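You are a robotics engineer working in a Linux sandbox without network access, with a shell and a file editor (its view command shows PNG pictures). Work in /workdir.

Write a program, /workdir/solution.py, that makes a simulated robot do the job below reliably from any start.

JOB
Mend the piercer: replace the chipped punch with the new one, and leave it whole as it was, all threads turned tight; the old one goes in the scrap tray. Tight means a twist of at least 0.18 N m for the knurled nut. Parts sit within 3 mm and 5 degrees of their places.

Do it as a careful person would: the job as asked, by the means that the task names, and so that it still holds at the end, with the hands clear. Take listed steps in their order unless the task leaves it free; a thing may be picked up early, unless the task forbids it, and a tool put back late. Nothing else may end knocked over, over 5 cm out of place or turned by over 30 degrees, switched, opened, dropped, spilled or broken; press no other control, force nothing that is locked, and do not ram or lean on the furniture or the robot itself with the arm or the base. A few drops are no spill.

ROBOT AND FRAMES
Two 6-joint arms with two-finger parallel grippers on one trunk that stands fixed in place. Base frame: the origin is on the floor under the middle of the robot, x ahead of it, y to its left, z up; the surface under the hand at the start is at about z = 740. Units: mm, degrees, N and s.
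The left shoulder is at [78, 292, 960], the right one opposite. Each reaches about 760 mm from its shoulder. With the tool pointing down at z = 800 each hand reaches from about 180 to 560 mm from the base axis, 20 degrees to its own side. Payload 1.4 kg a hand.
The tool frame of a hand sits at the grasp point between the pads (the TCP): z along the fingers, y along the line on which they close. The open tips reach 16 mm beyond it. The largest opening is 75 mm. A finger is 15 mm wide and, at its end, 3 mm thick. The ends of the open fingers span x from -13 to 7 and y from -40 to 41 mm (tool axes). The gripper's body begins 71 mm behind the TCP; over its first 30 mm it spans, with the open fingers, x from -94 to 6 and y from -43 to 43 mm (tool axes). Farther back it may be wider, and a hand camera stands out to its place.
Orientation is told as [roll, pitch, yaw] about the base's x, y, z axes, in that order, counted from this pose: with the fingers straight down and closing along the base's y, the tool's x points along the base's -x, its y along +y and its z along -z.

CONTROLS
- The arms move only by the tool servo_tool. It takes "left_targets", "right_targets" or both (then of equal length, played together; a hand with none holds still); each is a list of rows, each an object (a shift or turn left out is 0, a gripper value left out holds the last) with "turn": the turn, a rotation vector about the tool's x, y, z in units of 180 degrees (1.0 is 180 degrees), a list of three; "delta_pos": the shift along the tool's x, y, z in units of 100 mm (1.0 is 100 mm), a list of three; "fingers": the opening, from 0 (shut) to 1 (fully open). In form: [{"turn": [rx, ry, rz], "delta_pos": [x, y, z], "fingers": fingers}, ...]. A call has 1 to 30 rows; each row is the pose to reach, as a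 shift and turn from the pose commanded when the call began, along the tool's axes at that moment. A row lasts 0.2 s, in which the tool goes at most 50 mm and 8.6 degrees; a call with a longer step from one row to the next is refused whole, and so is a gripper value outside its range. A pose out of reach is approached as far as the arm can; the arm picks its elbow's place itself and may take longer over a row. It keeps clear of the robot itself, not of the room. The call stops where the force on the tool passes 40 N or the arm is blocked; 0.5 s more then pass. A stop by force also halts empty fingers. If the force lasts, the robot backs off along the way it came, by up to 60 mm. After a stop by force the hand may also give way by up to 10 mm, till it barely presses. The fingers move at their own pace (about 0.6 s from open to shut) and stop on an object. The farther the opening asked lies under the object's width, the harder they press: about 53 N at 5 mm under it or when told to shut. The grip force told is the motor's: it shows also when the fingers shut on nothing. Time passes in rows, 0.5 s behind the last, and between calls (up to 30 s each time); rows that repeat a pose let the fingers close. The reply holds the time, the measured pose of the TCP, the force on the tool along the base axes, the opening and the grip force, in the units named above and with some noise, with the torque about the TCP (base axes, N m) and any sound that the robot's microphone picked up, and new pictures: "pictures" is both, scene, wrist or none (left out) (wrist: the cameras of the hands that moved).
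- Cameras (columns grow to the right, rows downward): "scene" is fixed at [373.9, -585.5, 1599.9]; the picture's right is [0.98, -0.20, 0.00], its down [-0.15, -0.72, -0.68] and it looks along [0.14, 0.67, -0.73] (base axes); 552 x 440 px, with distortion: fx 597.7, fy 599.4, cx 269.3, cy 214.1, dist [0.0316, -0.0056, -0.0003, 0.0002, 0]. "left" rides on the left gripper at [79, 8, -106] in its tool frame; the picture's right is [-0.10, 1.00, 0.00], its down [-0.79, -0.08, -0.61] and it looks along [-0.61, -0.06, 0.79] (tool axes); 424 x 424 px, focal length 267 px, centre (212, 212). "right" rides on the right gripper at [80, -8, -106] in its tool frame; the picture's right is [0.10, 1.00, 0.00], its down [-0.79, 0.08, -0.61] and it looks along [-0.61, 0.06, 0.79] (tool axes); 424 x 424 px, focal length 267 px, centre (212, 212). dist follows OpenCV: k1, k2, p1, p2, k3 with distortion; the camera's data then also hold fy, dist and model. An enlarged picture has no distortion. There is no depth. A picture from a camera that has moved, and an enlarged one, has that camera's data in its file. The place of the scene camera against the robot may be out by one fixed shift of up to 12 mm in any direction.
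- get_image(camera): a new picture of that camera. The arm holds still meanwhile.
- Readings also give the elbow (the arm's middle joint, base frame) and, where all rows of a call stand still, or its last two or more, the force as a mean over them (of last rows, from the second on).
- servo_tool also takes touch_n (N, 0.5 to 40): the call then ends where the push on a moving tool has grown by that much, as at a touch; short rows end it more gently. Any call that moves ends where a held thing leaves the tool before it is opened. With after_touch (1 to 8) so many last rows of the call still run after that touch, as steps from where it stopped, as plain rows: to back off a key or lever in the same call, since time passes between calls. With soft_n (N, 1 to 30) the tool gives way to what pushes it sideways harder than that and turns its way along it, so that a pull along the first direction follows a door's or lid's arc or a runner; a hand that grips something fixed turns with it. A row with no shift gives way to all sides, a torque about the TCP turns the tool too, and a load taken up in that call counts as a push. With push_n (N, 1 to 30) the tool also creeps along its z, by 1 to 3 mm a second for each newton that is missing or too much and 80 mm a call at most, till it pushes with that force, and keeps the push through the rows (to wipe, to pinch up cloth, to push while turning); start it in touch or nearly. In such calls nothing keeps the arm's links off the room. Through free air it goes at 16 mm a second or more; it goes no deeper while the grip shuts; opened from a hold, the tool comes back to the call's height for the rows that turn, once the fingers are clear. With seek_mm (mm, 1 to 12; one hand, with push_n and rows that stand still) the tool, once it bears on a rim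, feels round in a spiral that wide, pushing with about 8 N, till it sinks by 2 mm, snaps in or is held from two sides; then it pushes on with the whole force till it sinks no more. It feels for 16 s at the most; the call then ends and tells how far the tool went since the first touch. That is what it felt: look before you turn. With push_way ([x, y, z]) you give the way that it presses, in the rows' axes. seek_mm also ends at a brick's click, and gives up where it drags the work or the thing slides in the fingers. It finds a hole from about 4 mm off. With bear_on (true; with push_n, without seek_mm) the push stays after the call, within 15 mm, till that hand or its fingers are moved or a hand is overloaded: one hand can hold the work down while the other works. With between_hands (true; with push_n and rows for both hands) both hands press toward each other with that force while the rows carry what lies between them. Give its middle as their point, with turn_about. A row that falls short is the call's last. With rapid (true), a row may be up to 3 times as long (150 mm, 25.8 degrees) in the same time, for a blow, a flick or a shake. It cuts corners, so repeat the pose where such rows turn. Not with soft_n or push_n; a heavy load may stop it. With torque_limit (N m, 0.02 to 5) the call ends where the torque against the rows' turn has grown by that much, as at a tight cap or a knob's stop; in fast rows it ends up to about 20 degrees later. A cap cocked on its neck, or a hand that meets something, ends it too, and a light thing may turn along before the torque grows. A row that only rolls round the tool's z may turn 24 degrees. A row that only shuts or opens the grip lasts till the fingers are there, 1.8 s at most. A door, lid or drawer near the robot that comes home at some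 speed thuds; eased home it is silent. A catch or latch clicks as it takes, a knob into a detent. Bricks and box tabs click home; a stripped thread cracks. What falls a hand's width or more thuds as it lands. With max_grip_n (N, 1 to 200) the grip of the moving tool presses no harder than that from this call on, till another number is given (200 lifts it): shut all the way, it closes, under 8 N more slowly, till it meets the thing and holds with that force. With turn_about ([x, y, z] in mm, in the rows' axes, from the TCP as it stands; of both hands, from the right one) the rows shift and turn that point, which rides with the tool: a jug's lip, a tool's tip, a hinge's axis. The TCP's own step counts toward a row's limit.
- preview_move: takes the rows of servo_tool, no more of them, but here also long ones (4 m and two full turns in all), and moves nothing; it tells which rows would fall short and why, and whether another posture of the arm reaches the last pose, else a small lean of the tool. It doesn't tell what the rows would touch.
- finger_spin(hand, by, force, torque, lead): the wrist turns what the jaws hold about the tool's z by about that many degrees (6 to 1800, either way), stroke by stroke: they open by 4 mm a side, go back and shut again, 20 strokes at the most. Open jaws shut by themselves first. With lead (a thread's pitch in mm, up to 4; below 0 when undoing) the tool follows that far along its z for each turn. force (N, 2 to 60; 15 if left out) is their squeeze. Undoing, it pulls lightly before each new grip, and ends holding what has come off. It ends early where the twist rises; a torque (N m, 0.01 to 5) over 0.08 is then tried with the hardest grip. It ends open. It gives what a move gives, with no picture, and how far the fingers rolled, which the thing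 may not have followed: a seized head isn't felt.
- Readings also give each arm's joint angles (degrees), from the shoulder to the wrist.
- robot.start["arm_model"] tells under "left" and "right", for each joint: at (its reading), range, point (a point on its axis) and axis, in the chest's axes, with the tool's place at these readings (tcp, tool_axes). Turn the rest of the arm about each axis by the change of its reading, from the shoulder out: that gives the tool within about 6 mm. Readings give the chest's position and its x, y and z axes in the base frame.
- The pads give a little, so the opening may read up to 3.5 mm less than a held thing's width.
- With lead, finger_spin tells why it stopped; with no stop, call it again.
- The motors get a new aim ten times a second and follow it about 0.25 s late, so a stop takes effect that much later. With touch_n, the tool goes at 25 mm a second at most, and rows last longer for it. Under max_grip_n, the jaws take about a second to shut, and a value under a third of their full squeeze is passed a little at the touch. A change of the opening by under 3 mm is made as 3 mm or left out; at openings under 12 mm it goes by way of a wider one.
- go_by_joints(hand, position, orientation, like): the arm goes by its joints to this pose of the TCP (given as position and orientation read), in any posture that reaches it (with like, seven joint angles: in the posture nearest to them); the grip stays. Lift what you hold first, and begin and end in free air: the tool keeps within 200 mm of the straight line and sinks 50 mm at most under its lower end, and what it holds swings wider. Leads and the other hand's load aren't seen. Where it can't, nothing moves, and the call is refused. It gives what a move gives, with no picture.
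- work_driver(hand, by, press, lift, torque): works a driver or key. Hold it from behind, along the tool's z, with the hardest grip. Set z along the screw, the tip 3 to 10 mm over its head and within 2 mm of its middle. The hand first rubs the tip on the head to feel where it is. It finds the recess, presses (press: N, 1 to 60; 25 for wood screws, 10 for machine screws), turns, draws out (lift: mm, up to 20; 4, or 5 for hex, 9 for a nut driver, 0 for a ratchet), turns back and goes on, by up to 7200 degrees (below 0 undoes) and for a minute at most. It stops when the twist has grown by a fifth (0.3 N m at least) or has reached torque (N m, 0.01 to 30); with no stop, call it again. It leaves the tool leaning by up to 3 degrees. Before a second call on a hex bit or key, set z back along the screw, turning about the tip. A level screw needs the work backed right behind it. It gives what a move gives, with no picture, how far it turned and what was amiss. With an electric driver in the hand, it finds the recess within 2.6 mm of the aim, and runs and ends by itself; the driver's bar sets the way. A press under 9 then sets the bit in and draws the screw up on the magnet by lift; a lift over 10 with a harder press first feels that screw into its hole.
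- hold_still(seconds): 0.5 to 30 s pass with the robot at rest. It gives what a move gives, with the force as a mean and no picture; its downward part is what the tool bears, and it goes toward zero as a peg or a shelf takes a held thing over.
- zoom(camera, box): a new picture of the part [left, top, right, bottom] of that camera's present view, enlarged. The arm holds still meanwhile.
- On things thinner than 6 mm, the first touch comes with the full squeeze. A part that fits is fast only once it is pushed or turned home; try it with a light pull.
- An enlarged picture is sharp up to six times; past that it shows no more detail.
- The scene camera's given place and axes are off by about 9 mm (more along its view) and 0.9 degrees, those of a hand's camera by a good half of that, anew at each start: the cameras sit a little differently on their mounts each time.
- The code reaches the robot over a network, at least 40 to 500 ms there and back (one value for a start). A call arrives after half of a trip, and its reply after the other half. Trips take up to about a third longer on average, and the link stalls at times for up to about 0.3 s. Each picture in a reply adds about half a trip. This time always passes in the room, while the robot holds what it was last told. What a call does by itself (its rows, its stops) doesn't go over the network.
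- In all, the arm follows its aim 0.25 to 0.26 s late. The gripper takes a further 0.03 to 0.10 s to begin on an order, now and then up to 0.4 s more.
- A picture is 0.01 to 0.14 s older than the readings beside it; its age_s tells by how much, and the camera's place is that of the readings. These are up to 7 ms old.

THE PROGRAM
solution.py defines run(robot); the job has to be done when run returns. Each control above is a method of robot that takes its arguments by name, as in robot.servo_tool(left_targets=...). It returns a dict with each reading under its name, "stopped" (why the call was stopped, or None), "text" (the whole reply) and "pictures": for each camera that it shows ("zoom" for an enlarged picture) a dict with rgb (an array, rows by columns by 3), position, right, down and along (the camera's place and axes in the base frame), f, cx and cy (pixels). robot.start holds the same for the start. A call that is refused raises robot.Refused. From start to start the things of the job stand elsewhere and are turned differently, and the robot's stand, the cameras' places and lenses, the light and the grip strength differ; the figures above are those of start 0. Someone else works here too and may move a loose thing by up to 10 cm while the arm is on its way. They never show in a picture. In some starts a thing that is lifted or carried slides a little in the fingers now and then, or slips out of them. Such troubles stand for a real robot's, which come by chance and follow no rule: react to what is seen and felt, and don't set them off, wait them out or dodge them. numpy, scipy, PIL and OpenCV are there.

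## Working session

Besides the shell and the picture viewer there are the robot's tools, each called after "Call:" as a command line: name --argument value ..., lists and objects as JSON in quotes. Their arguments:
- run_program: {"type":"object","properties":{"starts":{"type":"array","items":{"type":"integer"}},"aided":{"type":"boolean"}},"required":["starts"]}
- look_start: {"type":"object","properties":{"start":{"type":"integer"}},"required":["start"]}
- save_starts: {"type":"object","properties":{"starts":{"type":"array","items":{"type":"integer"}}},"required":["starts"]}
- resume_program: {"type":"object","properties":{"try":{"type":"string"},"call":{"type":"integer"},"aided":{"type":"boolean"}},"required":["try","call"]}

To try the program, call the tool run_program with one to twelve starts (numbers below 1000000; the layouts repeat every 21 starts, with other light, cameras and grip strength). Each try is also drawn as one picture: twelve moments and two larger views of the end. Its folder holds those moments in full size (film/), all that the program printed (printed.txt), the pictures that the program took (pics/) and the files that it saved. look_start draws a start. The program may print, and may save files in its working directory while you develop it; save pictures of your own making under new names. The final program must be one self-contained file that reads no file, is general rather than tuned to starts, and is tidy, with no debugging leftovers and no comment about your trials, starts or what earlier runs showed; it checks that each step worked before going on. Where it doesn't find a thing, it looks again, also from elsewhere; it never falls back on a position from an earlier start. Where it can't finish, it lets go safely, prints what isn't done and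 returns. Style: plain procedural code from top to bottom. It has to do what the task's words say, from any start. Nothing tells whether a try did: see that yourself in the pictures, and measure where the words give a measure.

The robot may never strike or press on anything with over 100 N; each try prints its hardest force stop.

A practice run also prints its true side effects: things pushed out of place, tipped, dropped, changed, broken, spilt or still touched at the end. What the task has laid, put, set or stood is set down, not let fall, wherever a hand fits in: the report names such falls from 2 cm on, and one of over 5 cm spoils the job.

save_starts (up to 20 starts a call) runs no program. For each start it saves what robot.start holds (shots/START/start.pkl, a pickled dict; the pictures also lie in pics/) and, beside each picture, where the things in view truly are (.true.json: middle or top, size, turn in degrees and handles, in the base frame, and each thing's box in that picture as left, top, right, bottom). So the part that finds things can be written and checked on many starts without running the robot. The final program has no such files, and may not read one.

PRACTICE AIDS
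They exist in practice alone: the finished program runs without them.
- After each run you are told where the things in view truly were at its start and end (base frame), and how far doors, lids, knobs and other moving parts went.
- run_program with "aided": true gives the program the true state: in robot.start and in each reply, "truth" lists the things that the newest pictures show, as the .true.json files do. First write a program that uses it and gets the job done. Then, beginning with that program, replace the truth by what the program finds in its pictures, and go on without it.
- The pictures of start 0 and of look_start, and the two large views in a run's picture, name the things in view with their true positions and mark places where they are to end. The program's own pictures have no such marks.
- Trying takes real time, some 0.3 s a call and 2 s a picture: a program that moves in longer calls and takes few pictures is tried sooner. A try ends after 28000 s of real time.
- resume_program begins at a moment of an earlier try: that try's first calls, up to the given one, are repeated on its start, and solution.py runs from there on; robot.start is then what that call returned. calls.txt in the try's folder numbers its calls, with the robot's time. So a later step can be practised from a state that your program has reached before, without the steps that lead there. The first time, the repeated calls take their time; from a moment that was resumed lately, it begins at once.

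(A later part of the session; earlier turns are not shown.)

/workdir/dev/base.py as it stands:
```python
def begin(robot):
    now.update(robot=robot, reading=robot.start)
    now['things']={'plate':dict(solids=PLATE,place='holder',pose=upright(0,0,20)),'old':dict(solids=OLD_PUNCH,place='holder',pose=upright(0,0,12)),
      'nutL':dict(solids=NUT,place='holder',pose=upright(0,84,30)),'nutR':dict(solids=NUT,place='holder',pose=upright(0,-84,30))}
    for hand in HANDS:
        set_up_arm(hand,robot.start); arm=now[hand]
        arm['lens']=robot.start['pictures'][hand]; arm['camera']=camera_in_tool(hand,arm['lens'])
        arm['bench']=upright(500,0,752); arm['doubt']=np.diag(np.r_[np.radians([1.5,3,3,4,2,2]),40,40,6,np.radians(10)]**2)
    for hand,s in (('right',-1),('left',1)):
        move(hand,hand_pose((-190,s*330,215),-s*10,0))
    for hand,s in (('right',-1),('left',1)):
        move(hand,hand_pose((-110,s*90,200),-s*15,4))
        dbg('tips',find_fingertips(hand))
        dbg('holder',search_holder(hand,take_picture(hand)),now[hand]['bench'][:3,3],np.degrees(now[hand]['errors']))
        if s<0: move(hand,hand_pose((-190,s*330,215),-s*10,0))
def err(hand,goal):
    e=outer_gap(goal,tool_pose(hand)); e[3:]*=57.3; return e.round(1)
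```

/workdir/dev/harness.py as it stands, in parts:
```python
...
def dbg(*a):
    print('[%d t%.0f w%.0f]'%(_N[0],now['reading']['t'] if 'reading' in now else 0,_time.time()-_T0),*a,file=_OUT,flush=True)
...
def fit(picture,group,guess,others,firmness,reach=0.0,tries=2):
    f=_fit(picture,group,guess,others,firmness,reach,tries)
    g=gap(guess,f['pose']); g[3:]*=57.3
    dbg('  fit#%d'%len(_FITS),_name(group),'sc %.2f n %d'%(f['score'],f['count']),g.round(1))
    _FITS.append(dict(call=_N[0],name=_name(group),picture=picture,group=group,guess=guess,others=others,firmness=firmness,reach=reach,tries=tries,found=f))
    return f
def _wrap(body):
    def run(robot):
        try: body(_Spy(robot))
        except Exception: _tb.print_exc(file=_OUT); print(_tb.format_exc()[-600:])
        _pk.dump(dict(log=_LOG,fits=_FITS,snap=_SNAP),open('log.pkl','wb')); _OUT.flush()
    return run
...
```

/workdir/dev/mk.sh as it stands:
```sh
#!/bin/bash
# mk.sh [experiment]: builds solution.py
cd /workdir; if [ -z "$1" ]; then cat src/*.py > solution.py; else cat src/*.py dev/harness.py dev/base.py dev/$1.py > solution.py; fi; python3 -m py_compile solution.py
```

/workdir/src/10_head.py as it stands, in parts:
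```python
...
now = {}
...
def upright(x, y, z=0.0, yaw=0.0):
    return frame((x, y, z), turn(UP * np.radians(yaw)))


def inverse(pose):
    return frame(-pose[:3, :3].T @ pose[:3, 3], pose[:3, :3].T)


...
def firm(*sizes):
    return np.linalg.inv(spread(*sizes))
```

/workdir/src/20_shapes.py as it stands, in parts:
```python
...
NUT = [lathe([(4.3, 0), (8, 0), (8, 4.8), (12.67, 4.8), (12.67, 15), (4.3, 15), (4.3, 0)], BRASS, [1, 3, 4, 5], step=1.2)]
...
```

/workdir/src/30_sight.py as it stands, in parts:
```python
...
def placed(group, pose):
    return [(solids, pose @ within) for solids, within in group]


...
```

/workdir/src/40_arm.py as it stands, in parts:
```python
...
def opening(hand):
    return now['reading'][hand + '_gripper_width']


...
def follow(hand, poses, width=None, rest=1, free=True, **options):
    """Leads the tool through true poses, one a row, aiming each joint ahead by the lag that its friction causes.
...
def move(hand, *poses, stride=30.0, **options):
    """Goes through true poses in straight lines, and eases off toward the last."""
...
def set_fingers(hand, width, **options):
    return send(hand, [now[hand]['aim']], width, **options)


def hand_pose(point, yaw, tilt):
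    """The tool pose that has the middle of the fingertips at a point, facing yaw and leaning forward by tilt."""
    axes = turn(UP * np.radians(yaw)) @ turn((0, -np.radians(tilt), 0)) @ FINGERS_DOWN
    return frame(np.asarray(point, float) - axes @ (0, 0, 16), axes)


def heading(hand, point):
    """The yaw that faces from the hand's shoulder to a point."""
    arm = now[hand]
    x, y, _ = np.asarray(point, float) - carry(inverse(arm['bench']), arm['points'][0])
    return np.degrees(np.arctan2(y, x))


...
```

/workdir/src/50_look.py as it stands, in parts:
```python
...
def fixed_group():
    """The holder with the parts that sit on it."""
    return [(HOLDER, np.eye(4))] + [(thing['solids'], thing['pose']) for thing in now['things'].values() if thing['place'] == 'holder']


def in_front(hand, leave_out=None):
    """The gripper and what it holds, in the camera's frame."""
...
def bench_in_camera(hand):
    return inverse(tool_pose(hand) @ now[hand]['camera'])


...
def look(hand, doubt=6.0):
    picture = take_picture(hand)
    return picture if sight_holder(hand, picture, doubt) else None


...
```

```bash
cd /workdir; grep -v "TEXT \['taken\|fit#.*HOLDER" runs/015_start0/log.txt
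```

```text
[338 t788 w342] TEXT ['left hand out of reach, approached as far as the arm can: row 4 (row 4: joint 6 at its end (1 is at the shoulder); short by 1.0 mm and 4.0 degrees)']
[338 t789 w342] turned 10 [  12.3    9.    -0.1   -0.9    1.1 -125.7] 7.0 46.9 [-2.9, 0.4, -6.0] [0.01, -0.23, 0.11]
[339 t789 w344] TEXT ['left hand out of reach, approached as far as the arm can: row 1 (row 1: joint 6 at its end (1 is at the shoulder); short by 3.0 mm and 6.0 degrees)']
[339 t790 w344] turned -50 [  9.9   5.3   0.1  -0.4   1.2 -65.7] 7.0 46.6 [-1.1, 0.9, -6.5] [-0.06, -0.25, 0.03]
[340 t790 w346] TEXT ['left hand out of reach, approached as far as the arm can: row 1 (row 1: joint 6 at its end (1 is at the shoulder); short by 14.0 mm and 7.0 degrees)']
[340 t792 w346] turned -57 [  9.4   4.4   0.5   0.1   1.2 -59.1] 7.0 46.9 [1.2, -0.6, -4.6] [-0.05, -0.22, 0.05]
[341 t792 w348] TEXT ['left hand out of reach, approached as far as the arm can: row 1 (row 1: joint 6 at its end (1 is at the shoulder); short by 2.0 mm and 7.0 degrees)']
[341 t793 w348] turned -64 [  8.9   4.2   0.5   0.1   1.2 -52.1] 7.0 46.5 [3.5, -0.9, -3.1] [-0.05, -0.15, 0.04]
[342 t793 w350] TEXT ['left hand out of reach, approached as far as the arm can: row 1 (row 1: joint 6 at its end (1 is at the shoulder); short by 1.0 mm and 7.0 degrees)']
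[342 t794 w350] turned -71 [  8.2   3.9   0.3   0.2   1.2 -45.1] 7.0 47.4 [1.6, -0.7, -6.0] [-0.05, -0.15, 0.01]
[346 t802 w356]   fit#1 NUT sc 0.21 n 91 [ 0.   0.   2.7 -0.  -0.   0. ]
[346 t802 w356] NUT [ 0.   84.04 33.31] [-11.3  16.7   4.1   1.9   5.  -44.9]
[346 t802 w356] SNAP 
[348 t807 w359] turned 63 [-11.3  15.    5.6   2.5   5.3 -44. ] 0.0 18.6 [-0.7, -0.1, -0.3] [0.0, -0.01, 0.01]
[349 t808 w360] turned 56 [-11.4  15.6   6.3   2.8   5.6 -43.9] 0.0 18.9 [1.3, -1.0, 0.1] [0.01, 0.02, 0.01]
[350 t810 w361] turned 49 [ -9.4  14.3   4.8   2.4   5.  -44.1] 0.0 18.7 [0.8, 0.0, -0.2] [0.04, 0.01, 0.05]
[351 t812 w362] turned 42 [ -9.1  14.4   4.7   2.4   5.1 -44.1] 0.0 18.7 [1.2, -1.2, 0.9] [0.0, 0.02, 0.0]
[352 t813 w362] turned 35 [ -8.7   9.8   8.7   1.    4.4 -44.3] 0.0 18.5 [0.9, -1.6, -0.2] [0.02, 0.01, -0.01]
[353 t815 w363] turned 28 [ -7.9   9.1  10.9   0.8   4.3 -44.3] 0.0 19.1 [-1.0, 0.3, -0.8] [0.04, -0.01, 0.04]
[354 t816 w364] turned 21 [ -7.9   9.6  11.1   1.2   4.2 -44.3] 0.0 19.0 [0.1, 0.7, -0.8] [0.04, 0.01, 0.03]
[355 t818 w365] turned 14 [ -5.4   9.8  15.2   0.9   3.7 -44.4] 0.0 19.3 [-1.0, -0.5, -0.7] [0.0, -0.03, 0.01]
[356 t819 w365] turned 7 [ -3.7   9.8  17.3   1.3   3.4 -44.3] 0.0 18.7 [-0.7, -0.1, -0.7] [-0.02, -0.01, 0.04]
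[357 t821 w366] turned 0 [ -3.1   9.3  19.    1.1   2.9 -44.5] 0.0 18.5 [-2.7, 0.2, 0.8] [0.0, -0.04, 0.04]
[358 t822 w367] turned -7 [ -1.7   9.3  23.3   1.4   2.6 -44.4] 0.0 18.9 [-1.3, 0.5, 0.1] [-0.03, -0.04, 0.04]
[359 t824 w368] turned -14 [ -1.8   9.   22.3   1.5   2.6 -44.5] 0.0 19.3 [-2.2, -0.1, -0.6] [0.02, 0.0, 0.04]
[360 t825 w369] turned -21 [ -2.2   8.1  22.5   1.4   2.6 -44.6] 0.0 18.8 [-2.7, 0.3, -0.6] [0.01, 0.01, -0.01]
[361 t827 w369] turned -28 [ -1.1   8.3  22.6   1.4   2.7 -44.7] 0.0 18.9 [-3.0, 0.4, -0.2] [0.03, -0.01, 0.05]
[362 t828 w370] turned -35 [ -1.9   8.7  22.4   1.6   2.8 -44.5] 0.0 19.1 [-1.3, 1.0, 0.9] [0.03, -0.06, 0.0]
[363 t830 w371] turned -42 [ -0.6   7.8  22.7   1.5   2.5 -44.8] 0.0 18.9 [-2.7, 1.3, -0.5] [0.01, -0.07, 0.02]
[364 t832 w372] turned -49 [ -0.9   6.9  21.8   1.3   2.5 -44.7] 0.0 19.0 [-3.0, 0.5, -1.0] [0.01, -0.04, 0.01]
[365 t833 w372] turned -56 [ -1.6   6.2  23.    1.1   2.4 -45. ] 0.0 18.6 [-2.7, 1.1, 0.9] [0.0, 0.0, -0.01]
[366 t835 w373] turned -63 [ -1.3   4.3  22.5   0.8   2.4 -44.8] 0.0 18.9 [-2.6, 1.5, -0.2] [0.01, -0.03, 0.03]
[367 t836 w374] turned -70 [ -4.4   3.2  21.8  -0.1   3.4 -44.7] 0.0 19.2 [-2.1, 0.8, -0.2] [-0.01, -0.04, -0.01]
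[368 t836 w375] TEXT ['left hand out of reach, approached as far as the arm can: row 1 (row 1: joint 6 at its end (1 is at the shoulder); short by 1.0 mm and 6.0 degrees)']
[368 t837 w375] turned -77 [ -4.3   2.2  22.    0.3   3.2 -39.2] 0.0 19.0 [-3.1, 0.7, -1.0] [-0.03, -0.01, 0.0]
[372 t845 w379]   fit#3 NUT sc 0.24 n 91 [-0.  -0.  -4.6  0.   0.  -0. ]
[372 t845 w379] NUT [-0.   83.97 28.71] [-10.7  13.3   6.4   2.3   4.6 -39.1]
[372 t845 w379] SNAP 
[374 t850 w385] turned 63 [ -6.3   4.1   8.9   1.3   3.3 -37.5] 7.0 42.3 [1.7, -2.2, 0.3] [-0.05, 0.05, 0.03]
[375 t852 w387] turned 56 [ -6.2   5.8   8.7   1.3   3.8 -37.9] 7.0 41.9 [-1.5, -2.1, 0.8] [-0.06, -0.03, 0.11]
[376 t854 w390] turned 49 [ -5.8   6.3   8.9   1.6   4.  -38.2] 7.0 41.6 [-1.1, -1.3, -0.2] [-0.01, 0.02, 0.05]
[377 t854 w391] STOPPED servo_tool stopped in row 3 (left hand): the held thing left the tool; the commanded pose is now the measured one
[377 t854 w391] TEXT ['stopped in row 3 (left hand): the held thing left the tool; the commanded pose is now the measured one']
[377 t855 w391] turned 42 [ -9.7   8.3   9.6   0.9   5.1 -38.1] 0.0 0.1 [-0.5, 0.3, -0.5] [-0.01, 0.01, 0.02]
[378 t857 w394] turned 35 [-9.4 -2.1  5.2  0.1  1.7 -0.4] 0.0 0.1 [-0.7, 0.4, 2.2] [-0.01, 0.03, 0.0]
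[379 t858 w396] turned 28 [-8.9  0.4  3.8  0.1  2.2 -0.3] 0.0 0.0 [-1.8, -0.3, 5.6] [-0.01, 0.01, -0.01]
[380 t860 w398] turned 21 [-8.9  1.1  3.7  0.4  2.2 -0.3] 0.0 0.1 [-0.4, -0.3, 5.6] [0.06, 0.02, 0.03]
[381 t862 w400] turned 14 [-9.2  1.4  3.3  0.5  2.2  0.1] 0.0 0.5 [-0.1, 0.2, 4.9] [0.07, -0.03, 0.02]
[382 t863 w402] turned 7 [-9.2  2.5  2.9  0.9  2.1  0.1] 0.0 0.0 [-2.2, -1.2, 5.6] [0.02, -0.05, 0.03]
[383 t865 w404] turned 0 [-9.1  3.3  3.1  0.6  2.2  0.4] 0.0 0.0 [-1.2, -1.2, 6.2] [0.05, -0.04, 0.02]
[384 t866 w406] turned -7 [-9.2  4.1  2.8  0.6  2.1  0. ] 0.0 0.1 [-3.3, 0.9, 4.9] [0.03, -0.1, 0.01]
[385 t868 w408] turned -14 [-8.9  4.6  2.8  0.8  2.   0.2] 0.0 0.1 [-5.2, 1.6, 2.7] [0.01, -0.04, 0.01]
[386 t869 w410] turned -21 [-8.5  5.   2.6  1.2  1.7  0.7] 0.0 0.0 [-5.1, 2.3, 2.5] [-0.03, -0.05, -0.01]
[387 t871 w412] turned -28 [-8.1  5.8  2.2  1.   1.7  0.7] 0.0 0.2 [-4.9, 1.7, 2.4] [0.0, -0.07, 0.0]
[388 t872 w414] turned -35 [-7.9  4.4  2.6  1.3  1.5  0.4] 0.0 0.0 [-3.7, 2.9, 3.3] [0.0, -0.08, 0.04]
[389 t874 w416] turned -42 [-7.4  4.9  2.3  1.6  1.3  0.6] 0.0 0.1 [-3.6, 3.3, 2.1] [-0.01, -0.06, 0.03]
[390 t876 w419] turned -49 [-6.6  5.4  2.4  1.5  1.2  0.4] 0.0 0.1 [-3.6, 2.1, 2.5] [0.01, 0.0, -0.01]
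[391 t877 w421] turned -56 [-6.3  5.3  2.4  1.4  1.2  0.3] 0.0 0.0 [-2.4, 1.4, 1.5] [0.03, 0.01, 0.02]
[392 t879 w422] turned -63 [-5.6  2.2  1.8  0.3  0.8 -0. ] 0.0 0.1 [-2.7, 0.6, 0.5] [0.06, 0.04, 0.0]
[393 t880 w424] turned -70 [-5.2  0.9  0.3  0.4  0.9  0.2] 0.0 0.1 [-3.2, 1.5, 1.2] [0.02, -0.05, 0.01]
[394 t882 w426] turned -77 [-4.9  0.1 -0.3  0.3  1.  -0.1] 0.0 0.0 [-3.2, 1.4, 0.2] [0.01, -0.04, 0.02]
[398 t890 w438]   fit#5 NUT sc 0.12 n 140 [ 0.  0.  4. -0.  0. -0.]
[398 t890 w438] NUT [ 0.01 84.01 32.71] [-33.  -47.8   6.4  -7.2   5.6  -5.5]
[398 t890 w438] SNAP 
[400 t894 w442] turned 63 [-7.7 -9.9  4.9 -1.6  1.7 -1. ] 0.0 40.8 [-0.3, -3.4, 5.9] [0.01, 0.03, 0.0]
[401 t896 w445] turned 56 [-7.9 -9.6  5.9 -1.4  1.5 -0.8] 0.0 40.5 [-1.0, -2.7, 1.1] [0.0, 0.06, 0.0]
[402 t897 w447] turned 49 [-8.3 -8.7  5.6 -1.4  1.2 -0.9] 0.0 40.7 [-1.2, -3.7, 0.6] [0.03, 0.01, 0.02]
[403 t899 w449] turned 42 [-9.  -8.   4.8 -1.   1.9 -1. ] 0.0 40.4 [-2.5, -2.7, 4.7] [0.06, -0.01, 0.03]
[404 t900 w450] turned 35 [-8.6 -7.3  5.1 -0.9  2.  -0.8] 0.0 40.7 [-1.4, -1.9, 7.0] [0.08, 0.02, -0.01]
[405 t902 w452] turned 28 [-8.7 -7.7  4.3 -1.   2.2 -0.8] 0.0 40.5 [0.1, -3.1, 5.0] [0.08, -0.02, -0.01]
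[406 t903 w454] turned 21 [-8.6 -7.   4.9 -1.3  2.  -0.9] 0.0 40.0 [0.9, -2.0, 0.8] [0.04, 0.07, -0.01]
[407 t905 w456] turned 14 [-7.9 -6.8  3.2 -0.9  1.9 -0.3] 0.0 40.0 [-1.8, -2.0, 5.0] [0.03, 0.0, -0.02]
[408 t906 w459] turned 7 [-5.8 -6.8  1.  -1.2  1.4 -0.5] 0.0 39.9 [-1.8, -1.7, 2.4] [0.03, 0.04, 0.02]
[409 t908 w461] turned 0 [-5.1 -6.4  0.3 -1.3  1.3 -0.3] 0.0 40.5 [-3.1, -1.0, 2.0] [0.02, 0.0, 0.02]
[410 t909 w463] turned -7 [-4.9 -6.4  0.2 -1.4  1.2 -0.1] 0.0 40.5 [-0.9, -2.1, 2.2] [0.0, -0.02, 0.02]
[411 t911 w465] turned -14 [-4.8 -6.2  0.1 -1.3  1.2 -0.2] 0.0 40.5 [-4.0, -0.2, 2.0] [-0.03, -0.09, -0.01]
[412 t912 w467] turned -21 [-4.8 -6.2 -0.1 -1.2  1.  -0.2] 0.0 40.6 [-3.5, -0.6, 2.2] [-0.05, -0.07, 0.03]
[413 t914 w469] turned -28 [-4.9 -6.  -0.  -1.1  1.2 -0.2] 0.0 40.3 [-3.3, -1.5, 0.1] [0.0, -0.03, 0.03]
[414 t916 w471] turned -35 [-5.1 -5.9 -0.1 -1.1  1.  -0.4] 0.0 40.1 [-4.1, -1.4, 1.3] [0.01, -0.06, 0.0]
[415 t917 w473] turned -42 [-5.4 -5.6 -0.3 -0.8  1.  -0.1] 0.0 40.4 [-3.0, -0.2, -0.4] [0.02, -0.05, 0.0]
[416 t919 w474] turned -49 [-5.6 -5.3 -0.4 -1.3  1.2 -0.3] 0.0 41.0 [-4.5, -2.0, 0.2] [-0.02, -0.08, 0.02]
[417 t920 w476] turned -56 [-5.8 -4.7 -0.5 -0.7  1.4 -0.4] 0.0 40.4 [-3.8, -1.6, 0.5] [0.03, -0.04, 0.01]
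[418 t922 w478] turned -63 [-6.2 -4.4 -0.6 -0.7  1.4 -0.4] 0.0 40.8 [-5.0, 0.2, 0.8] [0.0, -0.08, 0.04]
[419 t923 w480] turned -70 [-6.3 -4.  -0.5 -0.4  1.4 -0.1] 0.0 40.4 [-3.4, -1.5, 1.2] [0.02, -0.04, 0.02]
[420 t925 w482] turned -77 [-6.7 -3.5 -0.7 -0.2  1.4  0.2] 0.0 40.6 [-4.1, -1.2, 0.7] [0.01, -0.01, 0.03]
[424 t934 w495]   fit#7 NUT sc 0.08 n 95 [-0.  -0.  -4.1  0.1 -0.   0. ]
[424 t934 w495] NUT [-0.   83.99 28.6 ] [-24.1 -48.4   5.6  -7.9   4.4  -4.5]
[424 t934 w495] SNAP 
```

View /workdir/runs/015_start0/film.png

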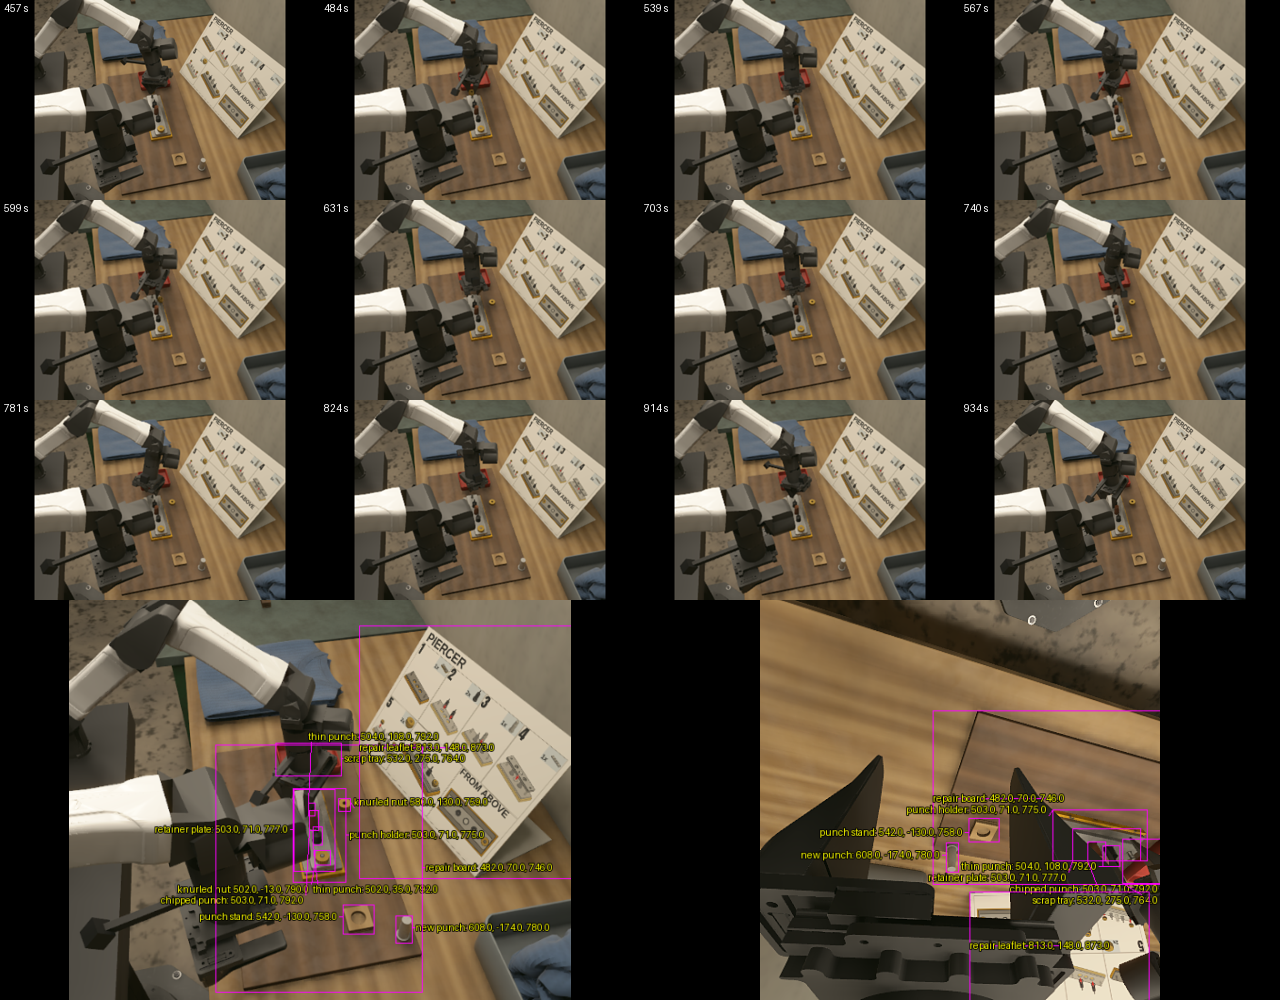

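```bash
cd /workdir && sed -n 225,245p runs/014_start0/calls.txt > /tmp/a; sed -n 225,245p runs/015_start0/calls.txt > /tmp/b; paste /tmp/a /tmp/b; sed -n 320,340p runs/014_start0/calls.txt > /tmp/a; sed -n 320,340p runs/015_start0/calls.txt > /tmp/b; paste /tmp/a /tmp/b; ls runs/015_start0/pics | head; cat runs/015_start0/printed.txt
```

```text
225 485.7 s hold_still	225 485.9 s hold_still
226 486.2 s get_image	226 486.4 s get_image
227 489.4 s servo_tool	227 489.6 s servo_tool
228 490.9 s hold_still	228 491.1 s hold_still
229 491.3 s get_image	229 491.5 s get_image
230 495.3 s servo_tool	230 495.5 s servo_tool
231 496.7 s hold_still	231 496.9 s hold_still
232 497.1 s zoom	232 497.3 s zoom
233 498.8 s hold_still	233 499.0 s hold_still
234 499.2 s get_image	234 499.4 s get_image
235 504.6 s servo_tool	235 504.8 s servo_tool
236 506.1 s servo_tool	236 506.3 s servo_tool
237 511.1 s servo_tool	237 511.2 s servo_tool
238 512.5 s hold_still	238 512.7 s hold_still
239 512.9 s get_image	239 513.1 s get_image
240 515.1 s servo_tool	240 515.9 s servo_tool
241 521.6 s servo_tool	241 522.8 s servo_tool
242 523.0 s servo_tool	242 524.2 s servo_tool
243 527.7 s servo_tool	243 528.9 s servo_tool
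244 529.1 s hold_still	244 530.4 s hold_still
245 529.7 s get_image	245 530.9 s get_image
320 739.5 s servo_tool	320 746.2 s servo_tool
321 744.4 s servo_tool	321 751.1 s servo_tool
322 745.9 s hold_still	322 752.6 s hold_still
323 746.3 s get_image	323 753.0 s get_image
324 748.7 s servo_tool	324 755.8 s servo_tool
325 755.7 s servo_tool	325 761.0 s servo_tool
326 757.0 s servo_tool	326 762.3 s servo_tool
327 761.7 s servo_tool	327 767.0 s servo_tool
328 763.1 s hold_still	328 768.4 s hold_still
329 763.6 s get_image	329 768.9 s get_image
330 765.6 s servo_tool	330 771.5 s servo_tool
331 767.2 s servo_tool	331 776.4 s servo_tool
332 768.5 s servo_tool	332 777.7 s servo_tool
333 775.7 s servo_tool	333 781.3 s servo_tool
334 777.6 s servo_tool	334 783.2 s servo_tool
335 779.0 s hold_still	335 784.6 s hold_still
336 779.5 s get_image	336 785.2 s get_image
	337 787.5 s servo_tool
	338 789.2 s servo_tool
	339 790.5 s servo_tool
	340 791.7 s servo_tool
393_left.json
393_left.png
403_left.json
403_left.png
430_left.json
430_left.png
457_left.json
457_left.png
484_left.json
484_left.png
```

```bash
cd /workdir
cat > dev/e10.py <<'EOF'
def body(robot):
    begin(robot)
    hand='left' if now['left']['bench'][1,3]>-20 else 'right'; s=1 if hand=='left' else -1
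    if s<0:
        move('left',hand_pose((-190,330,215),-10,0))
    nut=now['things']['nutL' if s>0 else 'nutR']; hd=heading(hand,(0,s*84,0)); tilt=15; A=60; z=35.5; P=(0,s*84,z)
    for yaw in (hd+A,hd-A):
        move(hand,hand_pose((0,s*84,80),yaw,tilt),width=42); look(hand,12)
    move(hand,hand_pose(P,hd-A,tilt),stride=10); look(hand)
    def R(): 
        r=now['reading']; return opening(hand),r[hand+'_finger_force'],r[hand+'_force'],r[hand+'_wrist_torque']
    def nutz():
        pic=look(hand); B=bench_in_camera(hand)
        f=fit(pic,[(NUT,np.eye(4))],B@upright(0,s*84,30),in_front(hand)+placed([x for x in fixed_group() if x[1] is not nut['pose']],B),firm(.2,.2,5,.5,.5,.01))
        dbg('NUT',(inverse(B)@f['pose'])[:3,3])
    def go(y0,y1,step):
        ys=np.arange(y0,y1+np.sign(step)*0.1,step)
        for a,b in zip(ys,ys[1:]):
            follow(hand,[hand_pose(P,hd+w,tilt) for w in np.linspace(a,b,1+int(np.ceil(abs(step)/7)))[1:]],free=False,rest=2)
            dbg('turned %.0f'%b,err(hand,hand_pose(P,hd+b,tilt)),*R())
    nutz()
    set_fingers(hand,0,max_grip_n=200); dbg(*R())
    go(-60,-20,5); go(-20,60,40); go(60,-20,-40); go(-20,-60,-5)
    for k in range(2):
        set_fingers(hand,42); dbg(*R())
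        follow(hand,[hand_pose(P,hd+w,tilt) for w in np.linspace(-60,60,18)[1:]]); nutz()
        set_fingers(hand,0); dbg(*R())
        go(60,-60,-10)
    set_fingers(hand,42); nutz()
run=_wrap(body)
EOF
dev/mk.sh e10
```

```text
(no output)
```

Call:
run_program --starts '[0,2,5]'

```text
start 0: the program ran to its end; ended at 156 s after 82 calls; force stops 0; side effects: none; picture: runs/016_start0/film.png
truly, at the start (base frame, mm): thin punch middle [501.0, 106.0, 792.0], turned -90.0 degrees; thin punch middle [501.0, 34.0, 792.0], turned -90.0 degrees; new punch middle [608.0, -174.0, 780.0], turned -130.0 degrees; retainer plate middle [501.0, 70.0, 777.0], turned -90.0 degrees; knurled nut middle [501.0, 154.0, 790.0], turned -90.0 degrees; knurled nut middle [501.0, -14.0, 790.0], turned -90.0 degrees; chipped punch middle [501.0, 70.0, 792.0], turned -90.0 degrees; scrap tray top [531.0, 275.0, 756.0], turned 90.0 degrees; repair board middle [481.0, 70.0, 746.0], turned -90.0 degrees; punch holder middle [501.0, 70.0, 775.0], turned -90.0 degrees; scrap tray middle [531.0, 275.0, 764.0], turned -90.0 degrees; punch stand middle [541.0, -130.0, 758.0], turned -90.0 degrees
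truly, at the end (base frame, mm): thin punch middle [501.0, 106.0, 792.0], turned -90.0 degrees; thin punch middle [501.0, 34.0, 792.0], turned -90.0 degrees; new punch middle [608.0, -174.0, 780.0], turned -130.0 degrees; retainer plate middle [501.0, 70.0, 777.0], turned -90.0 degrees; knurled nut middle [501.0, 154.0, 790.0], turned -106.0 degrees; knurled nut middle [501.0, -14.0, 790.0], turned -90.0 degrees; chipped punch middle [501.0, 70.0, 792.0], turned -90.0 degrees; punch holder middle [501.0, 70.0, 775.0], turned -90.0 degrees; repair board middle [481.0, 70.0, 746.0], turned -90.0 degrees; scrap tray middle [531.0, 275.0, 764.0], turned -90.0 degrees; punch stand middle [541.0, -130.0, 758.0], turned -90.0 degrees; repair leaflet middle [813.0, 148.0, 873.0], turned -74.0 degrees; folded work shirt middle [490.0, 596.0, 769.0], turned -89.0 degrees; folded work shirt middle [507.0, 601.0, 749.0], turned -91.0 degrees

start 2: the program ran to its end; ended at 146 s after 83 calls; force stops 0; side effects: none; picture: runs/016_start2/film.png
truly, at the start (base frame, mm): thin punch middle [501.0, -44.0, 792.0], turned -90.0 degrees; thin punch middle [501.0, -116.0, 792.0], turned -90.0 degrees; new punch middle [590.0, -308.0, 780.0], turned 93.0 degrees; retainer plate middle [501.0, -80.0, 777.0], turned -90.0 degrees; knurled nut middle [501.0, 4.0, 790.0], turned -90.0 degrees; knurled nut middle [501.0, -164.0, 790.0], turned -90.0 degrees; chipped punch middle [501.0, -80.0, 792.0], turned -90.0 degrees; scrap tray top [531.0, 125.0, 756.0], turned 90.0 degrees; punch holder middle [501.0, -80.0, 775.0], turned -90.0 degrees; repair board middle [481.0, -80.0, 746.0], turned -90.0 degrees; punch stand middle [541.0, -280.0, 758.0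], turned -90.0 degrees; scrap tray middle [531.0, 125.0, 764.0], turned -90.0 degrees
truly, at the end (base frame, mm): thin punch middle [501.0, -44.0, 792.0], turned -90.0 degrees; thin punch middle [501.0, -116.0, 792.0], turned -90.0 degrees; new punch middle [590.0, -308.0, 780.0], turned 92.0 degrees; retainer plate middle [501.0, -80.0, 777.0], turned -90.0 degrees; knurled nut middle [501.0, 4.0, 790.0], turned -90.0 degrees; knurled nut middle [500.0, -164.0, 790.0], turned -107.0 degrees; chipped punch middle [501.0, -80.0, 792.0], turned -90.0 degrees; scrap tray top [531.0, 125.0, 756.0], turned 90.0 degrees; punch holder middle [501.0, -80.0, 775.0], turned -90.0 degrees; repair board middle [481.0, -80.0, 746.0], turned -90.0 degrees; punch stand middle [541.0, -280.0, 758.0], turned -90.0 degrees; scrap tray middle [531.0, 125.0, 764.0], turned -90.0 degrees; repair leaflet middle [820.0, -37.0, 873.0], turned -106.0 degrees; folded work shirt middle [490.0, 446.0, 769.0], turned -89.0 degrees; folded work shirt middle [507.0, 451.0, 749.0], turned -91.0 degrees

start 5: the program ran to its end; ended at 125 s after 82 calls; force stops 0; side effects: none; picture: runs/016_start5/film.png
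truly, at the start (base frame, mm): thin punch middle [501.0, 106.0, 792.0], turned -90.0 degrees; thin punch middle [501.0, 34.0, 792.0], turned -90.0 degrees; new punch middle [479.0, -158.0, 780.0], turned -102.0 degrees; retainer plate middle [501.0, 70.0, 777.0], turned -90.0 degrees; knurled nut middle [501.0, 154.0, 790.0], turned -90.0 degrees; knurled nut middle [501.0, -14.0, 790.0], turned -90.0 degrees; chipped punch middle [501.0, 70.0, 792.0], turned -90.0 degrees; scrap tray top [531.0, 275.0, 756.0], turned 90.0 degrees; scrap tray middle [531.0, 275.0, 764.0], turned -90.0 degrees; punch holder middle [501.0, 70.0, 775.0], turned -90.0 degrees; repair board middle [481.0, 70.0, 746.0], turned -90.0 degrees; punch stand middle [541.0, -130.0, 758.0], turned -90.0 degrees
truly, at the end (base frame, mm): thin punch middle [501.0, 106.0, 792.0], turned -90.0 degrees; thin punch middle [501.0, 34.0, 792.0], turned -90.0 degrees; new punch middle [479.0, -158.0, 780.0], turned -102.0 degrees; retainer plate middle [501.0, 70.0, 777.0], turned -90.0 degrees; knurled nut middle [501.0, 154.0, 790.0], turned -114.0 degrees; knurled nut middle [500.0, -14.0, 790.0], turned -90.0 degrees; chipped punch middle [501.0, 70.0, 792.0], turned -90.0 degrees; scrap tray top [531.0, 275.0, 756.0], turned 90.0 degrees; punch holder middle [501.0, 70.0, 775.0], turned -90.0 degrees; repair board middle [481.0, 70.0, 746.0], turned -90.0 degrees; scrap tray middle [531.0, 275.0, 764.0], turned -90.0 degrees; punch stand middle [541.0, -130.0, 758.0], turned -90.0 degrees; repair leaflet middle [814.0, 85.0, 873.0], turned -93.0 degrees; folded work shirt middle [490.0, 596.0, 769.0], turned -89.0 degrees
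```

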